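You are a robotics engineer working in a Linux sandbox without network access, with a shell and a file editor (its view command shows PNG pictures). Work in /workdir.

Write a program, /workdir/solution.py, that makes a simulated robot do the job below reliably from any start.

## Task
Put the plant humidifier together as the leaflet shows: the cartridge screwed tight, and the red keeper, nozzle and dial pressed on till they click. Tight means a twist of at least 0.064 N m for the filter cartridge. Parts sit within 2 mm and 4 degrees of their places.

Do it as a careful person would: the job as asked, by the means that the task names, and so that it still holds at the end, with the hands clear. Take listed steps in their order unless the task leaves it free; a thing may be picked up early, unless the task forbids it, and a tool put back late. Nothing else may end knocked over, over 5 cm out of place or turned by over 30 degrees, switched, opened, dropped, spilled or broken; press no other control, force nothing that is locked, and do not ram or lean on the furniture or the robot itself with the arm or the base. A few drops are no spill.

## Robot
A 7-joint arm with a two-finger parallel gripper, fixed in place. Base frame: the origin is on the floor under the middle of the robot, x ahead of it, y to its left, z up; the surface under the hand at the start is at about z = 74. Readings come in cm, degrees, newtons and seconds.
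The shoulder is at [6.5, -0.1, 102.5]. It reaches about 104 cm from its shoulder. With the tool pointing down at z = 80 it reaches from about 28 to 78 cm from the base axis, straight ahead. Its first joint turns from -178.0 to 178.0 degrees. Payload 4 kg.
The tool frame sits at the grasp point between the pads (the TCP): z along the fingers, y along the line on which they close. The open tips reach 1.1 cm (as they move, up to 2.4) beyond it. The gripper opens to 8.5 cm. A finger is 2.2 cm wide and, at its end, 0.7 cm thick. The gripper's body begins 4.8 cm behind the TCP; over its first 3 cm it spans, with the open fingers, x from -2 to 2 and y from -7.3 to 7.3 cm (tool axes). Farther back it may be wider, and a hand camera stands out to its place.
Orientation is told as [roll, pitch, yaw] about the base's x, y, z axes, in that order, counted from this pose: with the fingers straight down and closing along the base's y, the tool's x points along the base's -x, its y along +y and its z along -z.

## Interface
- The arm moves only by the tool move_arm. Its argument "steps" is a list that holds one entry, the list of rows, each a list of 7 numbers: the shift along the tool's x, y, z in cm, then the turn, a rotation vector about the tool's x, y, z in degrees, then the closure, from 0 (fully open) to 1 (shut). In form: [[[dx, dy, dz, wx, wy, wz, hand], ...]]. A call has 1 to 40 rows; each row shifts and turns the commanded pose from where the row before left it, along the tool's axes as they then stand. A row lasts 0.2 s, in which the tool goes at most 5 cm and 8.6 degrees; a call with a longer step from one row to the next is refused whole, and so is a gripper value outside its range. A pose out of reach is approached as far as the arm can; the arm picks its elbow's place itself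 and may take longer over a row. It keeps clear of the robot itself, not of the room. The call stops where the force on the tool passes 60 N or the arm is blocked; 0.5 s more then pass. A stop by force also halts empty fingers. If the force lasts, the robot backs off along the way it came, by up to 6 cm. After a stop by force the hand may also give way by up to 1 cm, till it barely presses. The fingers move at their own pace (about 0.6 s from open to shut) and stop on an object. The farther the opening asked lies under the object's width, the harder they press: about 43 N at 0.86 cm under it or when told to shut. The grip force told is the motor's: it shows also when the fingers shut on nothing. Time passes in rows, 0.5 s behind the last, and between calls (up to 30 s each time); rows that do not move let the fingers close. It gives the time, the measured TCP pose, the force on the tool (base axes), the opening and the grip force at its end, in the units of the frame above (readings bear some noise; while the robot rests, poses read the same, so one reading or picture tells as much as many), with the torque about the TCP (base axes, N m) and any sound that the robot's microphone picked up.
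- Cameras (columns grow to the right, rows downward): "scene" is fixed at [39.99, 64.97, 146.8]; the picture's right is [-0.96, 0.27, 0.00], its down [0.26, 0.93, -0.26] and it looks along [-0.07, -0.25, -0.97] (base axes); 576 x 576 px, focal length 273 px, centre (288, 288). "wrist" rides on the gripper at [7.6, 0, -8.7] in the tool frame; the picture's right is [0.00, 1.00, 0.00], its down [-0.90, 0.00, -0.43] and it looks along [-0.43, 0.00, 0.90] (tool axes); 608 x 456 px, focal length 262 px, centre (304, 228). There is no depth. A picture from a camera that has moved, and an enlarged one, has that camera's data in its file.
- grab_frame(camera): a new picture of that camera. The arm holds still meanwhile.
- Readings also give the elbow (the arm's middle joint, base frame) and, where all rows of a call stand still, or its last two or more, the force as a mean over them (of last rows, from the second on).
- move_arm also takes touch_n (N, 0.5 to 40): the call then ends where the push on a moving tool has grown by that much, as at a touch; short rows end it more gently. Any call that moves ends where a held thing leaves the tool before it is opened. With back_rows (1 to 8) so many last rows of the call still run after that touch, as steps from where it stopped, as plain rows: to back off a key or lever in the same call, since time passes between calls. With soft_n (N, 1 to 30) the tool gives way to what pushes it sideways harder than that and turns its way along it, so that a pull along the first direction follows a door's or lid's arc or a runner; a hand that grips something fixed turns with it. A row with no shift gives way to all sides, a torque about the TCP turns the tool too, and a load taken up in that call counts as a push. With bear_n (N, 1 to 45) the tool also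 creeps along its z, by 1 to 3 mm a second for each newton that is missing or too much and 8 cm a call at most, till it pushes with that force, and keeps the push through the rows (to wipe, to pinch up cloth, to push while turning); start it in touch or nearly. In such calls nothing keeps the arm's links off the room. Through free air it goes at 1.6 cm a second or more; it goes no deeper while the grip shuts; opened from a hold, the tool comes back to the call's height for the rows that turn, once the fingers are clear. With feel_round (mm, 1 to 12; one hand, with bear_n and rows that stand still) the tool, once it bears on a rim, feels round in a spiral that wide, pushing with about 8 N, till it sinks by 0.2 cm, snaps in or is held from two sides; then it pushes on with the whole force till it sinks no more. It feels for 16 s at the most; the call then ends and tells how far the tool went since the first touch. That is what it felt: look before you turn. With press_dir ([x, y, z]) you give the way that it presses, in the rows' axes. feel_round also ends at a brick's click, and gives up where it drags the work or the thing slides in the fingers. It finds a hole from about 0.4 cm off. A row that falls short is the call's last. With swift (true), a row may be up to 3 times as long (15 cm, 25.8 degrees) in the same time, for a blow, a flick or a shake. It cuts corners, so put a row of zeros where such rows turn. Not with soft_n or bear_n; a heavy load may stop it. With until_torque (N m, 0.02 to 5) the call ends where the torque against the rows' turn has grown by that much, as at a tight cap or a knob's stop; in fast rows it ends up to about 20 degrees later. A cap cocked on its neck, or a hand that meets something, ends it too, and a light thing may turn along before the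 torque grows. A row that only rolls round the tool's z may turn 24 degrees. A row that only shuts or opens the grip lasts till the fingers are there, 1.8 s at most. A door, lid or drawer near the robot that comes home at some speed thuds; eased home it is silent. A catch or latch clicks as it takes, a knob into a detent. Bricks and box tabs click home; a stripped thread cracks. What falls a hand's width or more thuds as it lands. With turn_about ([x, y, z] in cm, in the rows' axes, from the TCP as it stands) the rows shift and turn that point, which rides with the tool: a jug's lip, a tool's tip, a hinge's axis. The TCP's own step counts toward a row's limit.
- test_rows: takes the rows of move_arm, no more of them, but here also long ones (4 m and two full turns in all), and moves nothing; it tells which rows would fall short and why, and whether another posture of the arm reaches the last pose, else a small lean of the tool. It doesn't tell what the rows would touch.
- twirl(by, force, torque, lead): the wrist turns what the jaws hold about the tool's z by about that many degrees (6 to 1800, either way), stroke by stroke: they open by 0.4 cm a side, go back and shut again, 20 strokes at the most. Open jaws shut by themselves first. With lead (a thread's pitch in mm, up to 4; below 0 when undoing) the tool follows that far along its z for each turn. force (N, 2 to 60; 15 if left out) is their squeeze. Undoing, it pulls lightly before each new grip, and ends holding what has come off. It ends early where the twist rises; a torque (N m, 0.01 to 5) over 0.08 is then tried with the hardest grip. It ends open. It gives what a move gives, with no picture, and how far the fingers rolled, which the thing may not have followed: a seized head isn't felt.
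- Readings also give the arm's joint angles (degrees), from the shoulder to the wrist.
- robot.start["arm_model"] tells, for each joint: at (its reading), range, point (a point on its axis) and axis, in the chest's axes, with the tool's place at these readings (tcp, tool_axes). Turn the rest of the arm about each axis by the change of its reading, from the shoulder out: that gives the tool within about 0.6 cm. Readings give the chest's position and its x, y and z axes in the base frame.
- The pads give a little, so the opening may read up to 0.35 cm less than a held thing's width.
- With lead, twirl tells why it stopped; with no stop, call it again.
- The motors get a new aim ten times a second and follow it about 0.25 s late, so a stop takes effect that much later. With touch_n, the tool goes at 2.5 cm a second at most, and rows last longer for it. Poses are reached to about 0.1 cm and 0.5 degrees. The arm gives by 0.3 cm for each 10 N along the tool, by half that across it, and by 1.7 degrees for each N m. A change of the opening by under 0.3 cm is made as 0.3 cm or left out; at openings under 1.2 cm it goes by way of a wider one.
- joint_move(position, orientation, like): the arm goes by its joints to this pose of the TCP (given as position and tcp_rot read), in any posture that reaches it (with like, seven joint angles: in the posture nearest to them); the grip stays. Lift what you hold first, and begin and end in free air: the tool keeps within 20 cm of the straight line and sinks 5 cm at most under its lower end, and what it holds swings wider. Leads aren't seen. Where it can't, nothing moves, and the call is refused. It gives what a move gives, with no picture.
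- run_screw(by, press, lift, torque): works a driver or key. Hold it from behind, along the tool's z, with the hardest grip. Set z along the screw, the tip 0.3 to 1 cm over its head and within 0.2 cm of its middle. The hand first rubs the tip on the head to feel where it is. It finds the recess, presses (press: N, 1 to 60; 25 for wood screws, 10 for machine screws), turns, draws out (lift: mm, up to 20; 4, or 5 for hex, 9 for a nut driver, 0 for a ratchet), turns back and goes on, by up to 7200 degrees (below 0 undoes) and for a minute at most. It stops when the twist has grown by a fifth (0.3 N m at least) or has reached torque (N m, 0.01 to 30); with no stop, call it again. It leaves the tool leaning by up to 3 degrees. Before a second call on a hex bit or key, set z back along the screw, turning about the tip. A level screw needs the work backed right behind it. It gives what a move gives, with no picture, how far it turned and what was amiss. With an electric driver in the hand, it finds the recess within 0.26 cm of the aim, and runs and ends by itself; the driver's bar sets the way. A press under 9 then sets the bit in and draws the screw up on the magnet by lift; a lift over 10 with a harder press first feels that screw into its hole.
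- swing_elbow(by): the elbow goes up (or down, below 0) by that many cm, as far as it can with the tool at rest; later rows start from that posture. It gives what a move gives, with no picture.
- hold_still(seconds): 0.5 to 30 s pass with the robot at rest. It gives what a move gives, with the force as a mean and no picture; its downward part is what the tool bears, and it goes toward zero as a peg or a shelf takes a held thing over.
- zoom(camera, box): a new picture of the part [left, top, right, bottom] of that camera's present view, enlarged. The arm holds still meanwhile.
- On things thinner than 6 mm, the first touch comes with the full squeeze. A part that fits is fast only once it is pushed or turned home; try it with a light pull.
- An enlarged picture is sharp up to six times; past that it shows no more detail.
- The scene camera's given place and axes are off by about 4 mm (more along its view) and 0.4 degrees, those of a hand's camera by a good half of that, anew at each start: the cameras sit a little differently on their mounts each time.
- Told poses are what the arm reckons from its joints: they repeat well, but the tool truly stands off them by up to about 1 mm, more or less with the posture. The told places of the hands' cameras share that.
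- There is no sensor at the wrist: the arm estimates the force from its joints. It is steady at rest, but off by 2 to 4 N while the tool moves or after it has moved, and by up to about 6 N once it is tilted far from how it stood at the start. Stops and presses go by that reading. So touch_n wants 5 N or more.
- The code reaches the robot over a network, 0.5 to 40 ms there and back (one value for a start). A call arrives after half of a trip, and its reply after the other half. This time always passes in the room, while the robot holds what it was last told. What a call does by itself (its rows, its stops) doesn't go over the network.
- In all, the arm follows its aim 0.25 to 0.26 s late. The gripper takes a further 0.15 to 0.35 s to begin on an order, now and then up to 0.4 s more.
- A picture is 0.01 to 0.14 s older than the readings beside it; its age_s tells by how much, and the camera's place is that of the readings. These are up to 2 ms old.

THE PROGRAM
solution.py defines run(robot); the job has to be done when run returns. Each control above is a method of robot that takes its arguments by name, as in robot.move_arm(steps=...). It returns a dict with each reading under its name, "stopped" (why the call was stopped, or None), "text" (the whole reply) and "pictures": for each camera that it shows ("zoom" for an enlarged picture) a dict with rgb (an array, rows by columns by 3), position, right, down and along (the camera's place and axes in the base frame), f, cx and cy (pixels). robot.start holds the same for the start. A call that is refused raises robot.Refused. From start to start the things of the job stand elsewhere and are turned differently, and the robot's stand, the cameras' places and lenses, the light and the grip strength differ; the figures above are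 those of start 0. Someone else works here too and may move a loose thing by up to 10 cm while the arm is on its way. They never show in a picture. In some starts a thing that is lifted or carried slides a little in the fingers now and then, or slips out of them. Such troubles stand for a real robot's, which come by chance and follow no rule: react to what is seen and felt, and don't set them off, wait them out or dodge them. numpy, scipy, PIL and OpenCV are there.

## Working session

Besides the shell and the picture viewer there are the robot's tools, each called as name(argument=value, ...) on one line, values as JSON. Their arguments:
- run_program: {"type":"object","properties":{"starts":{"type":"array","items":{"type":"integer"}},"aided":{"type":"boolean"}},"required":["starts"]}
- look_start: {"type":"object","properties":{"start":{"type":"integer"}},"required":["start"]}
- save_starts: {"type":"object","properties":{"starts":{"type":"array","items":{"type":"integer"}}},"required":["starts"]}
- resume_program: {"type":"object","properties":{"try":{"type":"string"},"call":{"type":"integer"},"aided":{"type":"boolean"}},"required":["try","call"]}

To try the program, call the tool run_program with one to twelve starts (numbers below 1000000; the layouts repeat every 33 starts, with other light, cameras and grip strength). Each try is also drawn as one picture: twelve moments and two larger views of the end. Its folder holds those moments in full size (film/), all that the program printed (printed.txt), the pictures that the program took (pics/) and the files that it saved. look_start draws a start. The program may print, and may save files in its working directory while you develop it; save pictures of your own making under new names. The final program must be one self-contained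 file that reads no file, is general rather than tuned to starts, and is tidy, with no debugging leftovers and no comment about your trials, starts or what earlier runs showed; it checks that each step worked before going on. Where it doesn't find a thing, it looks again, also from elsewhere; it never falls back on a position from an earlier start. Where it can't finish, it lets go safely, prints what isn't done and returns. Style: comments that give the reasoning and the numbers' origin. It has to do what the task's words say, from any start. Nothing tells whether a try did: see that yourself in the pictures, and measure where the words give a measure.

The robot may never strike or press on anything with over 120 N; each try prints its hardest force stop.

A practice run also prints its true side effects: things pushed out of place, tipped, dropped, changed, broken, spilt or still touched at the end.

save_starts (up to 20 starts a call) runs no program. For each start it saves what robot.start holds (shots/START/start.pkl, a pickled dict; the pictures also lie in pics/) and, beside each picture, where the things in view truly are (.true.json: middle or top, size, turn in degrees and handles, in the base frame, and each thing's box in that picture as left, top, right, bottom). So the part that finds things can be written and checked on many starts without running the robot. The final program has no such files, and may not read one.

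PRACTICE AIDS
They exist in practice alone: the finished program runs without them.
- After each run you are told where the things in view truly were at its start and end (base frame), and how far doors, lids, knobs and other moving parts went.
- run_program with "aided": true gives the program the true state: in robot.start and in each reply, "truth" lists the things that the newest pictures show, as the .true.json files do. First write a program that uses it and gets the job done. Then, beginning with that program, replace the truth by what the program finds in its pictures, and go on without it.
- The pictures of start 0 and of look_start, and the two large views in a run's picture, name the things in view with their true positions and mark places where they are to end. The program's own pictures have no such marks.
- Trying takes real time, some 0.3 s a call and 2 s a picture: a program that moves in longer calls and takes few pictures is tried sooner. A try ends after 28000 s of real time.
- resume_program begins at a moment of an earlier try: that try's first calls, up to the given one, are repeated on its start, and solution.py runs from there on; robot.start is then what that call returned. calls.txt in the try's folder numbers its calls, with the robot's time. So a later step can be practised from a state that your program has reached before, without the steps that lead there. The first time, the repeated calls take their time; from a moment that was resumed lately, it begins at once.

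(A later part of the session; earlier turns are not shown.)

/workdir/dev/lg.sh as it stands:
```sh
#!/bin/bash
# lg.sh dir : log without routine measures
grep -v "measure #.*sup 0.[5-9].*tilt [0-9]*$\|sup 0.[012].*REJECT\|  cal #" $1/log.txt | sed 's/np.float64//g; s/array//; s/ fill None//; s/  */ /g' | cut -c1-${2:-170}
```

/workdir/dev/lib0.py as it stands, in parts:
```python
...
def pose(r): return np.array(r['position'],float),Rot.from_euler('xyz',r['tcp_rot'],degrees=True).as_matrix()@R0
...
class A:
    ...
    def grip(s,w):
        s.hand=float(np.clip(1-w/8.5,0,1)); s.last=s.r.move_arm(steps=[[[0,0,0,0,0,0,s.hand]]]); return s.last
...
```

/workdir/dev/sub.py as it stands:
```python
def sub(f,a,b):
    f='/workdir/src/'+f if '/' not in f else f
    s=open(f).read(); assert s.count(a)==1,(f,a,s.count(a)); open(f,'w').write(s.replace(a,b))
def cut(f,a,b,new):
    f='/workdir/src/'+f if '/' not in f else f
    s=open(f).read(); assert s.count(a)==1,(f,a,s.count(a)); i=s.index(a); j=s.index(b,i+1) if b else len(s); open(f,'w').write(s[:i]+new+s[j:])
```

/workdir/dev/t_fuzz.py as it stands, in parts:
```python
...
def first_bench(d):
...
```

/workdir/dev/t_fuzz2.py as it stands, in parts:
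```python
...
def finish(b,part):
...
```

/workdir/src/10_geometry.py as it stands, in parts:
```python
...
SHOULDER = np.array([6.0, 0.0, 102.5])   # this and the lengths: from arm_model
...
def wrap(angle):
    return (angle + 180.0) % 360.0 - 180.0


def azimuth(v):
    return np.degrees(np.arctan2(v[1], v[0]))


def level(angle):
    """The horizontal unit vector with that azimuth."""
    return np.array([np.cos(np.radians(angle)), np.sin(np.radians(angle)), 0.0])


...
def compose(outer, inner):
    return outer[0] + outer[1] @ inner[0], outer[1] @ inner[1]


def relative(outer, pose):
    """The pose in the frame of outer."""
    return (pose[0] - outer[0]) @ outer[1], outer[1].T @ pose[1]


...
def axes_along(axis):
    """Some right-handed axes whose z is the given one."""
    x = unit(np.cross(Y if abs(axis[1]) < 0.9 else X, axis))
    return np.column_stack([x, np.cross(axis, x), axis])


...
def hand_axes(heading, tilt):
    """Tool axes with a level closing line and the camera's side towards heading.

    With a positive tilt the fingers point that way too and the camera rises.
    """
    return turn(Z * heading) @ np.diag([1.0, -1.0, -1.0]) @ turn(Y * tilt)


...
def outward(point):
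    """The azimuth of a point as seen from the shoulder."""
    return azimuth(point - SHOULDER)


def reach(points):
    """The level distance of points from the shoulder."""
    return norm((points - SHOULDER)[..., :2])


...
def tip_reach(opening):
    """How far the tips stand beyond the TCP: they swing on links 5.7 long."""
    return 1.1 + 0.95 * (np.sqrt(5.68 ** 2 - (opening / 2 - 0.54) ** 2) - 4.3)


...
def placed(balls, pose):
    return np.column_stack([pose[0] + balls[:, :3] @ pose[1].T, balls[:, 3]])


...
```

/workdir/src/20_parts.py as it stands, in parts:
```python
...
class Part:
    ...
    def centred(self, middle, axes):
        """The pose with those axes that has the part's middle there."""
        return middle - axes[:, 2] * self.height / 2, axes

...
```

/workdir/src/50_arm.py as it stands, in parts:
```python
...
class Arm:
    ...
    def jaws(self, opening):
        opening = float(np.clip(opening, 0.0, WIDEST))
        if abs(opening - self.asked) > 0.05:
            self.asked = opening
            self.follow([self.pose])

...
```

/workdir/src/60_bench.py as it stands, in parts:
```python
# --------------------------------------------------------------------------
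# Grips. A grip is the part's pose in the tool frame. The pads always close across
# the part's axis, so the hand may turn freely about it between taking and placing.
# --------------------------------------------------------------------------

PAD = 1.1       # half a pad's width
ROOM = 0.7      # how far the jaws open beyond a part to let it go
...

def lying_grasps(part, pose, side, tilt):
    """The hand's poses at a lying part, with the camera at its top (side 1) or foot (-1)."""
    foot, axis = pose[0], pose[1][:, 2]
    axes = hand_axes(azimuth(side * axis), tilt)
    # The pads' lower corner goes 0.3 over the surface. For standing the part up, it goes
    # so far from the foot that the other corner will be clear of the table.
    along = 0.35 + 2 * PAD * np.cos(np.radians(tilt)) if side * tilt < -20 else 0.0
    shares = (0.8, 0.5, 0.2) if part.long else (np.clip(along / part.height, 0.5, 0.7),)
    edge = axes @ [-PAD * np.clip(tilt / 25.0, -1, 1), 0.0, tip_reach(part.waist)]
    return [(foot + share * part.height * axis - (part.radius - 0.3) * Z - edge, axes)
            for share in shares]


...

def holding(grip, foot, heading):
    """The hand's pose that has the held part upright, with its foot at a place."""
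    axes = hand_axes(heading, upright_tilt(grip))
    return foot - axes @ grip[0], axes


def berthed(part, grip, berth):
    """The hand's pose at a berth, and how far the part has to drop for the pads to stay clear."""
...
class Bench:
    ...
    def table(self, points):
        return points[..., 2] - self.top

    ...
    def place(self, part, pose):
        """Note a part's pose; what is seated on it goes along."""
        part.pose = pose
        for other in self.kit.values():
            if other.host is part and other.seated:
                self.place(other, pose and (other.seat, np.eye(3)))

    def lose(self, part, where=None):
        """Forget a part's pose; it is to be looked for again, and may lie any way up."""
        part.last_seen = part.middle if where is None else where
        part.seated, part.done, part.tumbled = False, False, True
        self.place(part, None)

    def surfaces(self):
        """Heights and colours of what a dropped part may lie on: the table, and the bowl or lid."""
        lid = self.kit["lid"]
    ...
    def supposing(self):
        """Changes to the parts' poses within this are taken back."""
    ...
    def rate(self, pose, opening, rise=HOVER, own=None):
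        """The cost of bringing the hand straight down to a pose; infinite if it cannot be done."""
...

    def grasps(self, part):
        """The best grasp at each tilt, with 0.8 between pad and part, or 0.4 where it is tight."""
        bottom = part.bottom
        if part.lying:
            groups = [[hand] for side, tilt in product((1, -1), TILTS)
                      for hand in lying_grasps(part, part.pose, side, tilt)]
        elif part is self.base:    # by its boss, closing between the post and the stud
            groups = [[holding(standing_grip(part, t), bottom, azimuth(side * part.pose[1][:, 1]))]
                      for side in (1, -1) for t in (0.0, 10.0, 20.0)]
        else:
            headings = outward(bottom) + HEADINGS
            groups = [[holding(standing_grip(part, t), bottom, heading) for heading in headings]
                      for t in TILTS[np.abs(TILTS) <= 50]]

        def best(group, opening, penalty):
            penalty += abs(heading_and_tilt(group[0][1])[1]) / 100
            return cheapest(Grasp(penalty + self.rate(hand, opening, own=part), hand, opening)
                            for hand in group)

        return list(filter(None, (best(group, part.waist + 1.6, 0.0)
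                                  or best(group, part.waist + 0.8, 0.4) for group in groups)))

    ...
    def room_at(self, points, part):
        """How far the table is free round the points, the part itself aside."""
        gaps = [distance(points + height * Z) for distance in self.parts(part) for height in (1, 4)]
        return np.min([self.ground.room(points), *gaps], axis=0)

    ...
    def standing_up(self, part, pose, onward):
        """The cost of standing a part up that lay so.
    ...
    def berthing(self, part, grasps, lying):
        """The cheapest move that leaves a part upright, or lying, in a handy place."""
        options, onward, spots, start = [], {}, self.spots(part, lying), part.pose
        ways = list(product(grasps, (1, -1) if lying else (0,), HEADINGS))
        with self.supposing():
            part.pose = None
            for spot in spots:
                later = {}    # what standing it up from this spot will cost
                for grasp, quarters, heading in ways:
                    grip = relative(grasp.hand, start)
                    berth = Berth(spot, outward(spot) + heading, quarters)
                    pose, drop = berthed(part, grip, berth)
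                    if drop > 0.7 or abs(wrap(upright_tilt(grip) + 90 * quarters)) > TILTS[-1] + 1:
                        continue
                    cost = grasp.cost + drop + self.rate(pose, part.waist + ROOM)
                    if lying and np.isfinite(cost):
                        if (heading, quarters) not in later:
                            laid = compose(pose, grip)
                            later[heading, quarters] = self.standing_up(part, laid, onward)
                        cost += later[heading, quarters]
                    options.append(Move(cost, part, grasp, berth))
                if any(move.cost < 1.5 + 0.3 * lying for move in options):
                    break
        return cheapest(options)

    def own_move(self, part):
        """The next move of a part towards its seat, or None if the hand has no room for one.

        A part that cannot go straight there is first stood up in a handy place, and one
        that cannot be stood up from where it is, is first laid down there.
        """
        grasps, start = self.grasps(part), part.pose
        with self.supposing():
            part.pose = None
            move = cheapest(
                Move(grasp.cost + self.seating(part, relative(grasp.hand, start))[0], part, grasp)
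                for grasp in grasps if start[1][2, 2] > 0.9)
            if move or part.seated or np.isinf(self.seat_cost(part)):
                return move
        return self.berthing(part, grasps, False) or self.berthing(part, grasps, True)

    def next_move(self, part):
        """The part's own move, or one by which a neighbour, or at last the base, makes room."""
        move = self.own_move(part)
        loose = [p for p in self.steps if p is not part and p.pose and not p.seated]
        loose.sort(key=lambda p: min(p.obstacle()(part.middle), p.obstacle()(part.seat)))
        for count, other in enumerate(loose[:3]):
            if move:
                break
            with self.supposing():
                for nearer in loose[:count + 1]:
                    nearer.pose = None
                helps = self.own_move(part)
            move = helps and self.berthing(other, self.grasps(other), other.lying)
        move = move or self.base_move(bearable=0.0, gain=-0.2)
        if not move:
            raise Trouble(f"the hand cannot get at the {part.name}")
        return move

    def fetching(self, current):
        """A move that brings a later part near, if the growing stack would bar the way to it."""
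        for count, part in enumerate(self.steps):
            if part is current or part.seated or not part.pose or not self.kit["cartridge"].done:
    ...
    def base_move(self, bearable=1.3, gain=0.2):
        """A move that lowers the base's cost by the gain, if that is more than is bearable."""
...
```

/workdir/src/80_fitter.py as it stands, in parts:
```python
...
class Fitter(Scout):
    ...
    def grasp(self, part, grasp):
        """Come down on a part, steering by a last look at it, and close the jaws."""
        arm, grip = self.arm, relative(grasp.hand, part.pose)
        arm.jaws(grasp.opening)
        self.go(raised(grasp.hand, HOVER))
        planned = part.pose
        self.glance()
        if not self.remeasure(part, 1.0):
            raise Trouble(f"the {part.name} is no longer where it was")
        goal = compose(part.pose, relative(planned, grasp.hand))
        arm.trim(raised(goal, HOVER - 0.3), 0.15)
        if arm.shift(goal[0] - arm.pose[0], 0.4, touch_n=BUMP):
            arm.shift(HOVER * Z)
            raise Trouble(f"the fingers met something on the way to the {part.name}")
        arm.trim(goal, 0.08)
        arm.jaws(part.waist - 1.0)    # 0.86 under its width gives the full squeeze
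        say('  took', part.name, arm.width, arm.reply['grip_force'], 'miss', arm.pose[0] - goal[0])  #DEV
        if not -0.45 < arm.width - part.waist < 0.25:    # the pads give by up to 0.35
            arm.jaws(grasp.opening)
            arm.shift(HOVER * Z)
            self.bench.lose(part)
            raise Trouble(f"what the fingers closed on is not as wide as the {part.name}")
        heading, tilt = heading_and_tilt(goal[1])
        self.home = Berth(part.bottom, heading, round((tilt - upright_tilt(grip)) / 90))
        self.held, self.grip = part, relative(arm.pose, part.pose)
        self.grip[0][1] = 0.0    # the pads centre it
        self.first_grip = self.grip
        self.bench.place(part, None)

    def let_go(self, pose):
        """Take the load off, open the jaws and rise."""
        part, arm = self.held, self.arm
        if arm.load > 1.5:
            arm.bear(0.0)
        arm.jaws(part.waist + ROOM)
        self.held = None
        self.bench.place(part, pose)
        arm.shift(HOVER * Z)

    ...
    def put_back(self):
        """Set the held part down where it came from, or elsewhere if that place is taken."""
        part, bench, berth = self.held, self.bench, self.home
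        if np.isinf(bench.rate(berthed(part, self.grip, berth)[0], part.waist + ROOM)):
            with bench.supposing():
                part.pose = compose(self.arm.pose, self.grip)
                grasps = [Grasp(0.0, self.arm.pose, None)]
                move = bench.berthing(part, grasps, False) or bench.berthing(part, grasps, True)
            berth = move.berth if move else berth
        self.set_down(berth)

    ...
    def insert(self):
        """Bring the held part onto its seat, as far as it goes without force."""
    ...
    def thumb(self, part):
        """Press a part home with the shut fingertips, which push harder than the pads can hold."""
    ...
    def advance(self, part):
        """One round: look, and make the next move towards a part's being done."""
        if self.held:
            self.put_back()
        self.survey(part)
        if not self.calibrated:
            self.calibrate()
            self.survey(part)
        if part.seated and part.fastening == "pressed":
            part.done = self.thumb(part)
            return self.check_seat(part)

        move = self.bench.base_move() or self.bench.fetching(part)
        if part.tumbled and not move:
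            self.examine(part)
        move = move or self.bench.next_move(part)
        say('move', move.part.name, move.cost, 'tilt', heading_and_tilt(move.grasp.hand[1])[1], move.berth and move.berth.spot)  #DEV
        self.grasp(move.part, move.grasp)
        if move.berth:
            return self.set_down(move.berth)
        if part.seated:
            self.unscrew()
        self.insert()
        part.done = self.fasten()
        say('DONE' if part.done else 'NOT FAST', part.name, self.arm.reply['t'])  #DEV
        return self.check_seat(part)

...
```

run_program(starts=[1,4,7,12,15,22], aided=true)

```text
start 1: the program ran to its end; ended at 1408 s after 859 calls; force stops 0; side effects: none; picture: runs/032_start1/film.png
truly, at the start (base frame, cm): humidifier base middle [54.2, 38.2, 77.0], turned 134.0 degrees; float ring middle [37.1, 37.4, 74.7], turned 131.0 degrees; humidifier tank middle [41.9, 45.9, 79.0], turned 146.0 degrees; mist pipe middle [75.5, 35.0, 81.5], turned 138.0 degrees; tank lid middle [59.0, 18.2, 75.4], turned -127.0 degrees; float keeper middle [43.3, 58.5, 74.7], turned 51.0 degrees; filter cartridge middle [35.2, 27.2, 75.3], turned -109.0 degrees; mist nozzle middle [62.4, 32.3, 75.3], turned 160.0 degrees; mist dial middle [51.4, 23.4, 74.9], turned 137.0 degrees; heat sink middle [13.5, 58.5, 75.5], turned 135.0 degrees; thumb knob middle [26.0, 62.4, 75.3], turned 135.0 degrees; heat sink middle [19.0, 64.0, 75.5], turned 135.0 degrees; light module middle [5.2, 57.8, 74.9], turned 135.0 degrees; thumb knob middle [31.3, 67.7, 75.3], turned 135.0 degrees; lamp shade middle [24.3, 69.6, 76.2], turned 135.0 degrees
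truly, at the end (base frame, cm): humidifier base middle [49.5, 33.9, 77.0], turned -85.0 degrees; humidifier tank middle [51.9, 34.2, 83.4], turned 131.0 degrees; mist pipe middle [51.9, 34.1, 84.9], turned 117.0 degrees; tank lid middle [51.9, 34.2, 89.1], turned -108.0 degrees; mist nozzle middle [51.9, 34.1, 92.8], turned -61.0 degrees; mist dial middle [57.5, 28.9, 75.3], turned 62.0 degrees; white name label middle [75.0, 7.8, 78.7], turned -45.0 degrees; purple name label middle [79.2, 12.0, 78.7], turned -45.0 degrees; label holder middle [77.1, 9.9, 75.5], turned -45.0 degrees
At the keeper: the keeper slipped out of the fingers.
At the pipe: the pipe slipped out of the fingers.
At the pipe: the pipe has been moved.
At the nozzle: the nozzle slipped out of the fingers.
At the dial: the dial slipped out of the fingers.
At the dial: the hand cannot get at the dial.
At the dial: the hand cannot get at the dial.
At the dial: the hand cannot get at the dial.
At the dial: the hand cannot get at the dial.
At the dial: the hand cannot get at the dial.
At the dial: the hand cannot get at the dial.
At the dial: the hand cannot get at the dial.
At the dial: the hand cannot get at the dial.
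At the dial: the hand cannot get at the dial.
At the dial: the hand cannot get at the dial.
At the dial: the hand cannot get at the dial.
Not done: dial.

start 4: the program ran to its end; ended at 1509 s after 918 calls; force stops 0; side effects: none; picture: runs/032_start4/film.png
truly, at the start (base frame, cm): humidifier base middle [59.1, 40.4, 77.0], turned -55.0 degrees; float ring middle [47.4, 32.1, 74.7], turned 11.0 degrees; humidifier tank middle [44.0, 51.6, 79.0], turned 37.0 degrees; mist pipe middle [78.8, 39.3, 81.5], turned 164.0 degrees; tank lid middle [70.1, 22.1, 75.4], turned 27.0 degrees; float keeper middle [48.8, 25.0, 74.7], turned 151.0 degrees; filter cartridge middle [39.1, 40.7, 75.3], turned -57.0 degrees; mist nozzle middle [55.7, 17.6, 75.3], turned -159.0 degrees; mist dial middle [73.0, 48.9, 74.9], turned 161.0 degrees; heat sink middle [24.1, 62.0, 75.5], turned 135.0 degrees; light module middle [15.8, 61.4, 74.9], turned 135.0 degrees; heat sink middle [29.6, 67.5, 75.5], turned 135.0 degrees; thumb knob middle [36.6, 66.0, 75.3], turned 135.0 degrees; lamp shade middle [34.9, 73.1, 76.2], turned 135.0 degrees
truly, at the end (base frame, cm): humidifier base middle [59.4, 41.3, 77.0], turned -66.0 degrees; humidifier tank middle [61.6, 42.4, 83.4], turned 73.0 degrees; tank lid middle [61.6, 42.4, 89.1], turned 50.0 degrees; mist nozzle middle [61.6, 42.3, 92.8], turned 162.0 degrees; mist dial middle [53.6, 38.7, 77.8], turned 108.0 degrees; heat sink middle [24.1, 62.0, 75.5], turned 135.0 degrees; light module middle [15.8, 61.4, 74.9], turned 135.0 degrees
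At the keeper: the keeper slipped out of the fingers.
At the tank: the dial slipped out of the fingers.
At the tank: the tank slipped out of the fingers.
At the pipe: the pipe slipped out of the fingers.
At the lid: the lid slipped out of the fingers.
At the nozzle: the nozzle slipped out of the fingers.
The humidifier is put together.

start 7: the program ran to its end; ended at 1539 s after 924 calls; force stops 0; side effects: none; picture: runs/032_start7/film.png
truly, at the start (base frame, cm): humidifier base middle [44.0, 39.4, 77.0], turned -46.0 degrees; float ring middle [31.4, 29.5, 74.7], turned 160.0 degrees; humidifier tank middle [29.2, 53.5, 79.0], turned 84.0 degrees; mist pipe middle [67.6, 38.9, 81.5], turned 110.0 degrees; tank lid middle [57.6, 28.3, 75.4], turned 120.0 degrees; float keeper middle [58.0, 44.1, 74.7], turned -7.0 degrees; filter cartridge middle [39.8, 47.8, 75.3], turned -51.0 degrees; mist nozzle middle [74.6, 44.1, 75.3], turned -25.0 degrees; mist dial middle [46.2, 25.2, 74.9], turned 173.0 degrees; heat sink middle [10.0, 62.0, 75.5], turned 135.0 degrees; light module middle [1.7, 61.4, 74.9], turned 135.0 degrees; heat sink middle [15.5, 67.5, 75.5], turned 135.0 degrees; thumb knob middle [22.4, 66.0, 75.3], turned 135.0 degrees; lamp shade middle [20.8, 73.1, 76.2], turned 135.0 degrees; thumb knob middle [27.7, 71.3, 75.3], turned 135.0 degrees
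truly, at the end (base frame, cm): humidifier base middle [41.1, 36.8, 77.0], turned -93.0 degrees; humidifier tank middle [43.6, 36.7, 83.4], turned 61.0 degrees; mist pipe middle [43.5, 36.7, 84.9], turned 82.0 degrees; tank lid middle [43.6, 36.8, 89.1], turned 135.0 degrees; mist nozzle middle [43.5, 36.7, 92.8], turned -114.0 degrees; mist dial middle [34.7, 37.2, 77.8], turned -131.0 degrees; heat sink middle [10.0, 62.0, 75.5], turned 135.0 degrees; thumb knob middle [22.4, 66.0, 75.3], turned 135.0 degrees; heat sink middle [15.5, 67.5, 75.5], turned 135.0 degrees; light module middle [1.7, 61.4, 74.9], turned 135.0 degrees
At the float ring: the base is not where it was.
At the keeper: the keeper slipped out of the fingers.
At the pipe: the pipe slipped out of the fingers.
At the nozzle: the nozzle slipped out of the fingers.
At the dial: the dial slipped out of the fingers.
The humidifier is put together.

start 12: the program ran to its end; ended at 1179 s after 730 calls; force stops 0; side effects: none; picture: runs/032_start12/film.png
truly, at the start (base frame, cm): humidifier base middle [40.0, 39.3, 77.0], turned -40.0 degrees; float ring middle [43.9, 27.5, 74.7], turned 135.0 degrees; humidifier tank middle [26.4, 52.9, 79.0], turned 160.0 degrees; mist pipe middle [55.3, 21.5, 81.5], turned 157.0 degrees; tank lid middle [51.6, 31.6, 75.4], turned 135.0 degrees; float keeper middle [27.2, 34.8, 74.7], turned -112.0 degrees; filter cartridge middle [36.2, 18.7, 75.3], turned -18.0 degrees; mist nozzle middle [47.6, 12.0, 75.3], turned -158.0 degrees; mist dial middle [41.1, 16.1, 74.9], turned -163.0 degrees; white name label middle [67.9, 7.8, 78.7], turned -45.0 degrees; purple name label middle [72.1, 12.0, 78.7], turned -45.0 degrees; label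 holder middle [70.0, 9.9, 75.5], turned -45.0 degrees; purple corm cup middle [72.7, 0.1, 77.6], turned -125.0 degrees
truly, at the end (base frame, cm): humidifier base middle [38.7, 42.7, 77.0], turned -87.0 degrees; humidifier tank middle [41.1, 42.7, 83.4], turned 141.0 degrees; mist pipe middle [41.1, 42.8, 84.9], turned -177.0 degrees; tank lid middle [41.1, 42.7, 89.1], turned 151.0 degrees; mist nozzle middle [41.1, 42.8, 92.8], turned -120.0 degrees; mist dial middle [32.3, 42.3, 77.8], turned -35.0 degrees; heat sink middle [6.4, 58.5, 75.5], turned 135.0 degrees; thumb knob middle [18.9, 62.4, 75.3], turned 135.0 degrees; heat sink middle [12.0, 64.0, 75.5], turned 135.0 degrees; light module middle [-1.8, 57.8, 74.9], turned 135.0 degrees; thumb knob middle [24.2, 67.7, 75.3], turned 135.0 degrees; lamp shade middle [17.3, 69.6, 76.2], turned 135.0 degrees
At the keeper: the keeper slipped out of the fingers.
At the cartridge: the dial has been moved.
At the pipe: the pipe slipped out of the fingers.
At the nozzle: the nozzle slipped out of the fingers.
At the dial: the dial slipped out of the fingers.
The humidifier is put together.

start 15: the program ran to its end; ended at 1287 s after 770 calls; force stops 0; side effects: none; picture: runs/032_start15/film.png
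truly, at the start (base frame, cm): humidifier base middle [62.6, 22.5, 77.0], turned -169.0 degrees; float ring middle [39.4, -13.3, 74.7], turned 173.0 degrees; humidifier tank middle [44.1, 34.3, 79.0], turned 126.0 degrees; mist pipe middle [64.4, -3.4, 81.5], turned 94.0 degrees; tank lid middle [50.3, -10.9, 75.4], turned 107.0 degrees; float keeper middle [40.7, -4.0, 74.7], turned 93.0 degrees; filter cartridge middle [40.0, 19.5, 75.3], turned 39.0 degrees; mist nozzle middle [42.1, 11.4, 75.3], turned 148.0 degrees; mist dial middle [61.3, -8.4, 74.9], turned 65.0 degrees; thumb knob middle [57.5, 40.8, 75.3], turned 90.0 degrees; heat sink middle [45.9, 46.8, 75.5], turned 90.0 degrees; heat sink middle [53.7, 46.8, 75.5], turned 90.0 degrees; thumb knob middle [65.0, 40.8, 75.3], turned 90.0 degrees
truly, at the end (base frame, cm): humidifier base middle [62.7, 22.5, 77.0], turned -168.0 degrees; humidifier tank middle [63.2, 20.1, 83.4], turned 102.0 degrees; mist pipe middle [63.2, 20.1, 84.9], turned 125.0 degrees; tank lid middle [63.2, 20.1, 89.1], turned 141.0 degrees; mist nozzle middle [63.2, 20.1, 92.8], turned -158.0 degrees; mist dial middle [61.4, 28.8, 77.8], turned -111.0 degrees; thumb knob middle [57.5, 40.8, 75.3], turned 90.0 degrees; heat sink middle [45.9, 46.8, 75.5], turned 90.0 degrees; heat sink middle [53.7, 46.8, 75.5], turned 90.0 degrees; thumb knob middle [65.0, 40.8, 75.3], turned 90.0 degrees
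At the keeper: the keeper slipped out of the fingers.
At the keeper: the keeper is not where it seemed to be.
At the pipe: the pipe slipped out of the fingers.
At the nozzle: the nozzle slipped out of the fingers.
At the dial: the dial slipped out of the fingers.
The humidifier is put together.

start 22: the program ran to its end; ended at 803 s after 536 calls; force stops 0; side effects: none; picture: runs/032_start22/film.png
truly, at the start (base frame, cm): humidifier base middle [49.8, 49.2, 77.0], turned -43.0 degrees; float ring middle [34.6, 62.8, 74.7], turned 32.0 degrees; humidifier tank middle [20.8, 55.9, 79.0], turned 49.0 degrees; mist pipe middle [74.2, 38.6, 81.5], turned 101.0 degrees; tank lid middle [59.3, 37.5, 75.4], turned 134.0 degrees; filter cartridge middle [28.5, 44.5, 75.3], turned -40.0 degrees; mist nozzle middle [41.8, 26.4, 75.3], turned -95.0 degrees; mist dial middle [49.7, 22.4, 74.9], turned 15.0 degrees; heat sink middle [13.5, 65.5, 75.5], turned 135.0 degrees; light module middle [5.2, 64.9, 74.9], turned 135.0 degrees; heat sink middle [19.0, 71.1, 75.5], turned 135.0 degrees; thumb knob middle [26.0, 69.5, 75.3], turned 135.0 degrees; lamp shade middle [24.3, 76.7, 76.2], turned 135.0 degrees; thumb knob middle [31.3, 74.8, 75.3], turned 135.0 degrees
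truly, at the end (base frame, cm): humidifier base middle [40.1, 44.1, 77.0], turned 4.0 degrees; float ring middle [40.3, 44.4, 78.4], turned 8.0 degrees; humidifier tank middle [20.8, 55.9, 79.0], turned 49.0 degrees; mist pipe middle [74.2, 38.6, 81.5], turned 101.0 degrees; tank lid middle [59.3, 37.5, 75.4], turned 134.0 degrees; filter cartridge middle [28.5, 44.5, 75.3], turned -40.0 degrees; mist nozzle middle [41.8, 26.4, 75.3], turned -95.0 degrees; mist dial middle [49.7, 22.4, 74.9], turned 15.0 degrees
At the keeper: the keeper slipped out of the fingers.
At the keeper: the base slipped out of the fingers.
At the keeper: the base slipped out of the fingers.
At the keeper: the base slipped out of the fingers.
Not done: keeper, cartridge, tank, pipe, lid, nozzle, dial.
```

```bash
cd /workdir && dev/lg.sh runs/032_start22 170 | sed -n '/DROP/,$p' | grep -v across | head -70; dev/lg.sh runs/032_start1 170 | sed -n '/DROP dial/,$p' | grep -v across | head -20
```

```text
 120 DROP keeper foot at [47.56 62.3 81.14]
 124 TROUBLE the keeper slipped out of the fingers 
 127 TRUTH moved float keeper [46.9, 65.6, 74.7] [48.5, 72.3, 74.7] last seen at call 114
 127 station 51.25 52.14 -0.15 missing ['keeper']
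 137 glance base
 141 move base 0.41 tilt 0.00 [40.66 43.35 73.96]
 155 took base 2.16 40.30 miss [-0.08 -0.07 -0.01]
 160 grip #59 base sup 0.77 moved [ 0.03 -0.02 0.03] turn -0.0 ERR [ 0.05 -0.06 0.03] ang -1 tilt 0
 164 set down base [0.06 0.05 0.05] drop 0.00 load 0.70
 171 station 51.97 42.13 -44.67 missing []
 178 move base 0.57 tilt 0.00 [43.89 36.34 73.96]
 193 took base 2.16 39.50 miss [-0.02 -0.02 -0.04]
 200 grip #71 base sup 0.79 moved [-0.03 0.02 0.05] turn 0.0 ERR [-0.05 -0.05 0.04] ang -0 tilt 0
 204 set down base [0.03 0.05 0.07] drop 0.00 load 0.30
 211 station 37.08 42.11 -0.28 missing []
 218 move base 0.12 tilt 0.00 [39.72 49.63 73.96]
 233 took base 2.16 39.60 miss [-0.05 0. -0.02]
 238 grip #83 base sup 0.77 moved [-0.01 0.02 0.03] turn 0.0 ERR [ 0. -0.04 0. ] ang 1 tilt 1
 242 set down base [-0.01 0.01 0.06] drop 0.00 load 0.00
 249 station 70.79 62.09 -45.55 missing []
 255 move base 0.69 tilt 0.00 [39.78 42.13 73.96]
 270 took base 2.16 39.40 miss [0.02 0.05 0.05]
 277 grip #94 base sup 0.70 moved [-0.05 0.05 -0.17] turn 0.0 ERR [-0.07 -0. 0.01] ang 1 tilt 2
 281 set down base [-0. -0.03 0.15] drop 0.00 load 0.40
 292 straightened [75.8, 6.1, 1.5, 112.5, 34.5, 54.3, -85.9]
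 293 station 51.93 42.27 -44.78 missing []
 300 move base 0.64 tilt 0.00 [45.04 37.31 73.96]
 315 took base 2.16 39.70 miss [ 0. -0.02 -0.1 ]
 320 grip #106 base sup 0.78 moved [0.02 0. 0.02] turn -0.0 ERR [ 0.04 -0.06 0.02] ang 0 tilt 0
 324 set down base [-0.02 -0.01 0.04] drop 0.00 load 0.80
 331 station 49.32 42.25 -44.86 missing []
 338 move base 1.05 tilt 10.00 [44.56 47.91 73.96]
 351 took base 2.16 38.70 miss [-0.03 0. -0.05]
 352 < 527.50 [45.74, 41.56, 88.06] [-0.8, 5.7, 171.5] F [1.0, -0.2, -0.1] M [-0.03, -0.1, 0.07] w 1.19 0.00 ['stopped in row 18: the held thing left the tool; the comman
 353 TROUBLE the base slipped out of the fingers 
 356 TRUTH moved humidifier base [46.2, 35.3, 77.0] [45.1, 38.5, 77.0] last seen at call 347
 356 station 34.73 42.22 -0.43 missing ['base', 'float ring']
 362 box -95.15 478.17 879.95
 362 move base 1.07 tilt 10.00 [39.02 50.09 73.96]
 379 took base 2.16 38.90 miss [-0.05 -0.04 -0. ]
 385 grip #129 base sup 0.80 moved [-0.02 0.03 0.02] turn 0.0 ERR [ 0.01 -0.04 -0.04] ang -0 tilt 1
 389 set down base [-0.03 0.05 0.03] drop 0.00 load 0.00
 399 straightened [84.9, 30.0, 0.5, 77.7, 29.2, 59.0, -70.7]
 400 station 70.87 62.21 -44.67 missing []
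 406 move base 0.34 tilt 0.00 [44.4 42.13 73.96]
 423 took base 2.16 39.30 miss [0.03 0.05 0.04]
 430 grip #140 base sup 0.75 moved [0.02 0.03 0.01] turn -0.0 ERR [-0.01 -0.07 0.04] ang 1 tilt 0
 434 set down base [-0.01 0.06 0.01] drop 0.00 load 5.50
 443 station 37.98 52.04 0.02 missing []
 450 move base 0.73 tilt 0.00 [41.33 36.78 73.96]
 465 took base 2.16 39.80 miss [-0.03 0.02 -0.01]
 470 grip #152 base sup 0.78 moved [0.01 0. 0.03] turn 0.0 ERR [-0.04 0. -0.02] ang 1 tilt 0
 474 set down base [-0.01 0.05 0.01] drop 0.00 load -0.10
 481 station 37.58 41.98 0.02 missing []
 488 move base 0.32 tilt 0.00 [40.23 49.28 73.96]
 505 took base 2.16 39.40 miss [ 0.02 0.04 -0.03]
 506 < 750.80 [41.4, 36.86, 86.0] [-0.2, 0.1, -88.3] F [0.5, 0.9, 0.5] M [0.08, 0.02, -0.01] w 1.19 0.00 ['stopped in row 8: the held thing left the tool; the commanded p
 507 TROUBLE the base slipped out of the fingers 
 510 station 64.72 52.11 -45.12 missing ['base', 'float ring']
 517 box -176.25 594.09 825.52
 517 move base 1.20 tilt 0.00 [38.04 52.5 73.96]
 532 took base 2.16 39.70 miss [-0.06 0.02 -0.02]
 533 < 794.60 [39.89, 47.77, 86.65] [0.1, -0.1, -169.8] F [0.5, -1.6, 0.8] M [0.29, 0.06, -0.02] w 1.19 0.10 ['stopped in row 25: the held thing left the tool; the comman
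 534 TROUBLE the base slipped out of the fingers 
 537 TRUTH moved humidifier base [39.1, 37.5, 77.0] [40.1, 44.1, 77.0] last seen at call 526
 537 END t 802.60 cpu 91
 792 DROP dial foot at [51.34 23.61 82.31]
 793 < 1319.60 [51.56, 23.33, 85.38] [-0.5, -25.0, 132.7] F [0.52, 0.24, -2.53] M [0.11, 0.37, -0.17] w 3.56 0.00 ['heard: thud']
 796 TROUBLE the dial slipped out of the fingers 
 799 station 33.86 42.04 -0.21 missing ['dial']
 807 TROUBLE the hand cannot get at the dial 
 810 station 18.94 51.93 0.01 missing []
 812 measure #235 dial sup 0.47 fill 1.00/0.00 moved [ 0.22 -0.1 0. ] turn 2.3 ERR [-0.1 -0.03 -0.09] ang 88 tilt 90
 812 TROUBLE the hand cannot get at the dial 
 815 station 19.06 51.94 -0.11 missing []
 817 TROUBLE the hand cannot get at the dial 
 820 station 19.08 41.81 -0.18 missing []
 822 TROUBLE the hand cannot get at the dial 
 825 station 18.90 51.84 0.10 missing []
 827 TROUBLE the hand cannot get at the dial 
 830 station 19.13 51.88 -0.13 missing []
 832 TROUBLE the hand cannot get at the dial 
 835 station 19.13 51.88 -0.13 missing []
 837 TROUBLE the hand cannot get at the dial 
 840 station 18.81 51.92 45.59 missing []
 842 TROUBLE the hand cannot get at the dial 
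```

```bash
cd /workdir && cp -r src dev/src_v2 && python3 - <<'E' && dev/build.sh && sed -n 1,60p dev/t_fuzz2.py
import sys; sys.path.insert(0,'dev')
from sub import *
B='60_bench.py'; F='80_fitter.py'
sub(B,'''# Grips. A grip is the part's pose in the tool frame. The pads always close across
# the part's axis, so the hand may turn freely about it between taking and placing.
''','''# Grips. A grip is the part's pose in the tool frame. The pads close across the part's
# axis, so the hand may turn freely about it between taking and placing. Only a part
# that lies awkwardly is taken by its ends, to be laid down in a better place.
''')
cut(B,'def lying_grasps(','def holding(','''def lying_grasps(part, pose, side, tilt, by_ends=False):
    """The hand's poses at a lying part, with the camera at its top (side 1) or foot (-1).

    To take it by its ends, the hand is a quarter turn farther round.
    """
    foot, axis = pose[0], pose[1][:, 2]
    axes = hand_axes(azimuth(side * axis) + 90.0 * by_ends, tilt)
    # The pads' lower corner goes 0.3 over the surface. For standing the part up, it goes
    # so far from the foot that the other corner will be clear of the table.
    along = 0.35 + 2 * PAD * np.cos(np.radians(tilt)) if side * tilt < -20 and not by_ends else 0.0
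    shares = (0.8, 0.5, 0.2) if part.long else (np.clip(along / part.height, 0.5, 0.7),)
    edge = axes @ [-PAD * np.clip(tilt / 25.0, -1, 1), 0.0, tip_reach(part.waist)]
    return [(foot + share * part.height * axis - (part.radius - 0.3) * Z - edge, axes)
            for share in shares]


def endwise(grip):
    """1 or -1 if the part's axis runs along the closing line, else 0."""
    return round(grip[1][1, 2])


def width_in(part, grip):
    return part.height if endwise(grip) else part.waist


def upright_tilt(grip):
    """The hand's tilt at which the part in it is upright.

    Held by its ends it never is; then it counts as lying with the hand straight down.
    """
    return -90.0 if endwise(grip) else np.degrees(np.arctan2(grip[1][0, 2], -grip[1][2, 2]))


''')
sub(B,'''    def grasps(self, part):
''','''    def grasps(self, part, by_ends=False):
''')
sub(B,'''        bottom = part.bottom
        if part.lying:''','''        bottom, width = part.bottom, part.height if by_ends else part.waist
        if part.lying:''')
sub(B,"for hand in lying_grasps(part, part.pose, side, tilt)]","for hand in lying_grasps(part, part.pose, side, tilt, by_ends)]")
sub(B,'''        return list(filter(None, (best(group, part.waist + 1.6, 0.0)
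                                  or best(group, part.waist + 0.8, 0.4) for group in groups)))''',
'''        return list(filter(None, (best(group, width + 1.6, 0.0) or best(group, width + 0.8, 0.4)
                                  for group in groups)))''')
sub(B,'''                    cost = grasp.cost + drop + self.rate(pose, part.waist + ROOM)
                    if lying and np.isfinite(cost):
                        if (heading, quarters) not in later:
                            laid = compose(pose, grip)
                            later[heading, quarters] = self.standing_up(part, laid, onward)
                        cost += later[heading, quarters]
''','''                    cost = grasp.cost + drop + self.rate(pose, width_in(part, grip) + ROOM)
                    if lying and np.isfinite(cost):
                        way = heading, quarters, endwise(grip)
                        if way not in later:
                            later[way] = self.standing_up(part, compose(pose, grip), onward)
                        cost += later[way]
''')
sub(B,'''        return self.berthing(part, grasps, False) or self.berthing(part, grasps, True)

    def next_move''','''        move = self.berthing(part, grasps, False) or self.berthing(part, grasps, True)
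        if not move and part.lying and not part.long:
            move = self.berthing(part, self.grasps(part, by_ends=True), True)
        return move

    def next_move''')
sub(B,'''        move = move or self.base_move(bearable=0.0, gain=-0.2)
        if not move:
''','''        if not move:
            with self.supposing():
                self.place(self.base, None)
                helps = part.pose is None or self.grasps(part)
            move = helps and self.base_move(bearable=0.0, gain=-0.2)
        if not move:
''')
sub(B,'''        part.seated, part.done, part.tumbled = False, False, True
        self.place(part, None)
''','''        part.seated, part.done, part.tumbled = False, False, True
        self.place(part, None)
        if part is self.base and not self.kit["keeper"].seated:    # a jolt may throw the ring off
            self.kit["float ring"].done = False
''')
sub(F,'''        arm, grip = self.arm, relative(grasp.hand, part.pose)
        arm.jaws(grasp.opening)
''','''        arm, grip = self.arm, relative(grasp.hand, part.pose)
        width = width_in(part, grip)
        arm.jaws(grasp.opening)
''')
sub(F,'''        arm.jaws(part.waist - 1.0)    # 0.86 under its width gives the full squeeze
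        if not -0.45 < arm.width - part.waist < 0.25:''','''        arm.jaws(width - 1.0)    # 0.86 under its width gives the full squeeze
        if not -0.45 < arm.width - width < 0.25:''')
sub(F,"        self.grip[0][1] = 0.0    # the pads centre it","        self.grip[0][1] = -endwise(grip) * part.height / 2    # the pads centre it")
sub(F,'''        arm.jaws(part.waist + ROOM)
        self.held = None''','''        arm.jaws(width_in(part, self.grip) + ROOM)
        self.held = None''')
sub(F,"berthed(part, self.grip, berth)[0], part.waist + ROOM)):","berthed(part, self.grip, berth)[0], self.arm.width + ROOM)):")
sub(F,'''        if part.seated and part.fastening == "pressed":
            part.done = self.thumb(part)
''','''        if part.seated and part.fastening != "screwed":
            part.done = part.fastening == "laid" or self.thumb(part)
''')
E
```

```text
Traceback (most recent call last):
  File "<stdin>", line 98, in <module>
  File "/workdir/dev/sub.py", line 3, in sub
    s=open(f).read(); assert s.count(a)==1,(f,a,s.count(a)); open(f,'w').write(s.replace(a,b))
                             ^^^^^^^^^^^^^
AssertionError: ('/workdir/src/80_fitter.py', '        arm.jaws(part.waist - 1.0)    # 0.86 under its width gives the full squeeze\n        if not -0.45 < arm.width - part.waist < 0.25:', 0)
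```

```bash
cd /workdir && sed -n 24,75p src/80_fitter.py
```

```text
        return foot - self.held.seat[2]

    def grasp(self, part, grasp):
        """Come down on a part, steering by a last look at it, and close the jaws."""
        arm, grip = self.arm, relative(grasp.hand, part.pose)
        width = width_in(part, grip)
        arm.jaws(grasp.opening)
        self.go(raised(grasp.hand, HOVER))
        planned = part.pose
        self.glance()
        if not self.remeasure(part, 1.0):
            raise Trouble(f"the {part.name} is no longer where it was")
        goal = compose(part.pose, relative(planned, grasp.hand))
        arm.trim(raised(goal, HOVER - 0.3), 0.15)
        if arm.shift(goal[0] - arm.pose[0], 0.4, touch_n=BUMP):
            arm.shift(HOVER * Z)
            raise Trouble(f"the fingers met something on the way to the {part.name}")
        arm.trim(goal, 0.08)
        arm.jaws(part.waist - 1.0)    # 0.86 under its width gives the full squeeze
        say('  took', part.name, arm.width, arm.reply['grip_force'], 'miss', arm.pose[0] - goal[0])  #DEV
        if not -0.45 < arm.width - part.waist < 0.25:    # the pads give by up to 0.35
            arm.jaws(grasp.opening)
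            arm.shift(HOVER * Z)
            self.bench.lose(part)
            raise Trouble(f"what the fingers closed on is not as wide as the {part.name}")
        heading, tilt = heading_and_tilt(goal[1])
        self.home = Berth(part.bottom, heading, round((tilt - upright_tilt(grip)) / 90))
        self.held, self.grip = part, relative(arm.pose, part.pose)
        self.grip[0][1] = 0.0    # the pads centre it
        self.first_grip = self.grip
        self.bench.place(part, None)

    def let_go(self, pose):
        """Take the load off, open the jaws and rise."""
        part, arm = self.held, self.arm
        if arm.load > 1.5:
            arm.bear(0.0)
        arm.jaws(part.waist + ROOM)
        self.held = None
        self.bench.place(part, pose)
        arm.shift(HOVER * Z)

    def set_down(self, berth):
        part, arm = self.held, self.arm
        self.go(raised(berthed(part, self.grip, berth)[0], 2.0))
        with suppress(Trouble):    # the touch will tell the height in any case
            self.measure_grip()
        goal, drop = berthed(part, self.grip, berth)
        arm.trim(raised(goal, 1.0), 0.2)
        arm.tare()
        arm.shift(goal[0] - arm.pose[0] - (0.0 if drop else 0.3) * Z, 0.2, touch_n=TOUCH - 1)
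        self.check_hold()
```

```bash
cd /workdir && python3 - <<'E' && dev/build.sh && cat dev/t_fuzz2.py | head -70
import sys; sys.path.insert(0,'dev')
from sub import *
F='80_fitter.py'
sub(F,'''        arm.jaws(part.waist - 1.0)    # 0.86''','''        arm.jaws(width - 1.0)    # 0.86''')
sub(F,'''arm.width - part.waist < 0.25:''','''arm.width - width < 0.25:''')
sub(F,"        self.grip[0][1] = 0.0    # the pads centre it","        self.grip[0][1] = -endwise(grip) * part.height / 2    # the pads centre it")
sub(F,'''        arm.jaws(part.waist + ROOM)
        self.held = None''','''        arm.jaws(width_in(part, self.grip) + ROOM)
        self.held = None''')
sub(F,"berthed(part, self.grip, berth)[0], part.waist + ROOM)):","berthed(part, self.grip, berth)[0], self.arm.width + ROOM)):")
sub(F,'''        if part.seated and part.fastening == "pressed":
            part.done = self.thumb(part)
''','''        if part.seated and part.fastening != "screwed":
            part.done = part.fastening == "laid" or self.thumb(part)
''')
E
```

```text
NO ATTR view __dict__ 2101
import sys; argv=sys.argv; sys.argv=argv[:1]
exec(open('/workdir/dev/t_fuzz.py').read().split("if __name__")[0])
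def finish(b,part):
    log=[]; hand=station(outward(b.base.pose[0]),52)
    for i in range(7):
        move=b.next_move(part); p=move.part; grip=relative(move.grasp.hand,p.pose)
        b.route(hand,raised(move.grasp.hand,HOVER),hand_balls(move.grasp.opening),3.5,0)
        b.place(p,None); balls=np.vstack([hand_balls(p.waist),placed(p.balls,grip)])
        log.append('%s%.0f'%('' if p is part else p.name,heading_and_tilt(move.grasp.hand[1])[1]))
        if not move.berth: return log
        goal,drop=berthed(p,grip,move.berth); b.route(move.grasp.hand,raised(goal,2),balls,2.,0)
        foot,axes=compose(goal,grip); b.place(p,(foot-drop*Z,upright_or_flat(axes))); log[-1]+='q%d'%move.berth.quarters
    raise Trouble('loop %s'%log)
for d in argv[2:]:
    b=first_bench(d); m=b.base_move()
    if m: b.place(b.base,compose(berthed(b.base,relative(m.grasp.hand,b.base.pose),m.berth)[0],relative(m.grasp.hand,b.base.pose))); b.base.pose=(b.base.pose[0]*[1,1,0]+74*Z,b.base.pose[1])
    rng=np.random.default_rng([int(argv[1]),int(d.split('start')[1])])
    for part in b.steps:
        home=part.pose; hm=part.bottom
        for way in ('lying','lying','flipped') if part.radius<4 else ():
            for _ in range(99):
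                at=hm+(b.base.pose[0]-hm)*rng.uniform(0,.8)+rng.uniform(0,8)*level(rng.uniform(0,360)); at[2]=74
                pose=part.centred(at+Z*part.radius,axes_along(level(rng.uniform(0,360)))) if way=='lying' else part.centred(at+Z*part.height/2,turn(180*X))
                if b.room_at(placed(part.balls,pose)[:,:3]*[1,1,0]+74*Z,part).min()>1: break
            part.pose=pose; t=time.time(); info='r=%.0f a=%.0f'%(reach(part.middle),wrap(azimuth(part.axis)-outward(part.middle)))
            with b.supposing():
                try: r=' '.join(finish(b,part))
                except Trouble as e: r='FAIL %s'%e
            print(d[5:],part.name,way,info,r,'%.0fs'%(time.time()-t),flush=True)
        part.pose=(part.seat,np.eye(3)); part.seated=part.done=True
```

```bash
cd /workdir && cat > dev/t_fuzz3.py <<'E'
import sys; argv=sys.argv
src=open('/workdir/dev/t_fuzz2.py').read().split("for d in argv[2:]")[0]; exec(src.replace("import sys; argv=sys.argv; ","")); 
for d in argv[2:]:
    b=first_bench(d); m=b.base_move()
    if m: b.place(b.base,compose(berthed(b.base,relative(m.grasp.hand,b.base.pose),m.berth)[0],relative(m.grasp.hand,b.base.pose))); b.base.pose=(b.base.pose[0]*[1,1,0]+74*Z,b.base.pose[1])
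    rng=np.random.default_rng([int(argv[1]),int(d.split('start')[1])])
    for part in b.steps:
        for way in ('wall','far') if part.name in ('keeper','cartridge','nozzle','dial') else ():
            for _ in range(999):
                if way=='wall': a=rng.uniform(0,360); at=b.base.pose[0]+(6+part.radius+rng.uniform(.2,1.5))*level(a)
                else: a=outward(b.base.pose[0])+rng.uniform(-25,25); at=SHOULDER+rng.uniform(70,84)*level(a)
                at[2]=74
                pose=part.centred(at+Z*part.radius,axes_along(level(a+rng.choice([-90,90])+rng.uniform(-25,25))))
                if b.room_at(placed(part.balls,pose)[:,:3]*[1,1,0]+74*Z,part).min()>(0.5 if way=='wall' else 2): break
            else: continue
            part.pose=pose; t=time.time(); info='r=%.0f a=%.0f from base %.0f'%(reach(part.middle),wrap(azimuth(part.axis)-outward(part.middle)),wrap(a-outward(b.base.pose[0])))
            with b.supposing():
                try: r=' '.join(finish(b,part))
                except Trouble as e: r='FAIL %s'%e
            print(d[5:],part.name,way,info,r,'%.0fs'%(time.time()-t),flush=True)
        part.pose=(part.seat,np.eye(3)); part.seated=part.done=True
E
sed -i "s/log.append('%s%.0f'%('' if p is part else p.name,/log.append('%s%s%.0f'%('' if p is part else p.name,'E' if globals().get('endwise',lambda g:0)(grip) else '',/" dev/t_fuzz2.py
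(timeout 560 python3 dev/t_fuzz3.py 1 runs/031_start21 runs/031_start34 runs/031_start37 > v/f1.txt 2>&1 &  timeout 560 python3 dev/t_fuzz3.py 1 runs/031_start45 runs/031_start48 runs/031_start55 > v/f2.txt 2>&1; wait); cat v/f1.txt v/f2.txt | cut -c5-130
```

```text
start21 keeper wall r=52 a=150 from base -123 nozzle0q0 base0q0 0q1 55q0 0 7s
start21 keeper far r=72 a=81 from base -6 -20q1 65q0 0 2s
start21 cartridge wall r=47 a=-93 from base -180 base0q0 -35q0 0 2s
start21 cartridge far r=76 a=-72 from base -10 E20q1 40q0 0 1s
start21 nozzle wall r=47 a=105 from base -174 FAIL the hand cannot get at the nozzle 1s
start21 nozzle far r=75 a=99 from base 16 E15q1 40q0 0 2s
start21 dial wall r=47 a=-115 from base 178 FAIL the hand cannot get at the dial 0s
start21 dial far r=76 a=-75 from base -20 E15q1 60q0 -20 2s
start34 keeper wall r=50 a=93 from base -167 base0q0 -5q-1 55q0 -5 5s
start34 keeper far r=76 a=87 from base -3 E15q1 55q0 0 2s
start34 cartridge wall r=53 a=127 from base -126 FAIL the hand cannot get at the cartridge 1s
start34 cartridge far r=71 a=-86 from base 24 0q-1 40q0 0 2s
start34 nozzle wall r=64 a=-115 from base -31 FAIL the hand cannot get at the nozzle 1s
start34 nozzle far r=71 a=76 from base -4 0q-1 -40q0 0 2s
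start34 dial wall r=65 a=86 from base 6 FAIL the hand cannot get at the dial 0s
start34 dial far r=72 a=111 from base -9 55q0 -25 1s
start37 keeper wall r=63 a=113 from base -141 base0q0 0q1 65q0 0 5s
start37 keeper far r=73 a=-78 from base 10 E10q1 55q0 5 3s
start37 cartridge wall r=77 a=96 from base -4 FAIL the hand cannot get at the cartridge 0s
start37 cartridge far r=84 a=-74 from base -15 E30q1 40q0 0 1s
start37 nozzle wall r=73 a=12 from base -68 FAIL the hand cannot get at the nozzle 0s
start37 nozzle far r=73 a=65 from base 11 10q-1 -40q0 10 1s
start37 dial wall r=74 a=133 from base 59 FAIL the hand cannot get at the dial 0s
start37 dial far r=79 a=-96 from base 4 FAIL the hand cannot get at the dial 0s
start45 keeper wall r=62 a=-106 from base -19 base0q0 55q0 0 4s
start45 keeper far r=71 a=97 from base 4 E15q1 65q0 -5 4s
start45 cartridge wall r=63 a=126 from base 30 E-10q1 40q0 0 1s
start45 cartridge far r=70 a=-91 from base 14 -30q0 0 1s
start45 nozzle wall r=46 a=-84 from base -174 FAIL the hand cannot get at the nozzle 1s
start45 nozzle far r=78 a=87 from base -18 E20q1 -40q0 0 2s
start45 dial wall r=63 a=73 from base -25 FAIL the hand cannot get at the dial 0s
start45 dial far r=73 a=-71 from base 8 -50q1 60q0 -20 2s
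start48 keeper wall r=53 a=-81 from base -164 base0q0 -5q-1 -50q0 0 6s
start48 keeper far r=74 a=101 from base 3 E15q1 55q0 -5 2s
start48 cartridge wall r=53 a=-56 from base -159 E-5q1 40q0 0 2s
start48 cartridge far r=78 a=-77 from base 6 E20q1 -40q0 0 1s
start48 nozzle wall r=70 a=93 from base 4 FAIL the hand cannot get at the nozzle 1s
start48 nozzle far r=78 a=99 from base 6 E20q1 40q0 0 2s
start48 dial wall r=63 a=31 from base -77 FAIL the hand cannot get at the dial 0s
start48 dial far r=79 a=-83 from base 4 E25q1 -50q0 -15 3s
start55 keeper wall r=64 a=-164 from base 125 FAIL loop ['tank0q0', 'tank0q0', 'tank0q0', 'tank0q0', 'tank0q0', 'tank0q0', 'ta
start55 keeper far r=72 a=-104 from base -7 55q0 0 2s
start55 cartridge wall r=69 a=-20 from base 87 E-10q1 40q0 0 1s
start55 cartridge far r=78 a=98 from base -4 E20q1 -40q0 0 1s
start55 nozzle wall r=65 a=36 from base 119 E-30q1 40q0 10 2s
start55 nozzle far r=76 a=-65 from base 6 -45q1 40q0 10 2s
start55 dial wall r=62 a=-150 from base 145 FAIL the hand cannot get at the dial 0s
start55 dial far r=81 a=-98 from base -10 E25q1 60q0 15 2s
```

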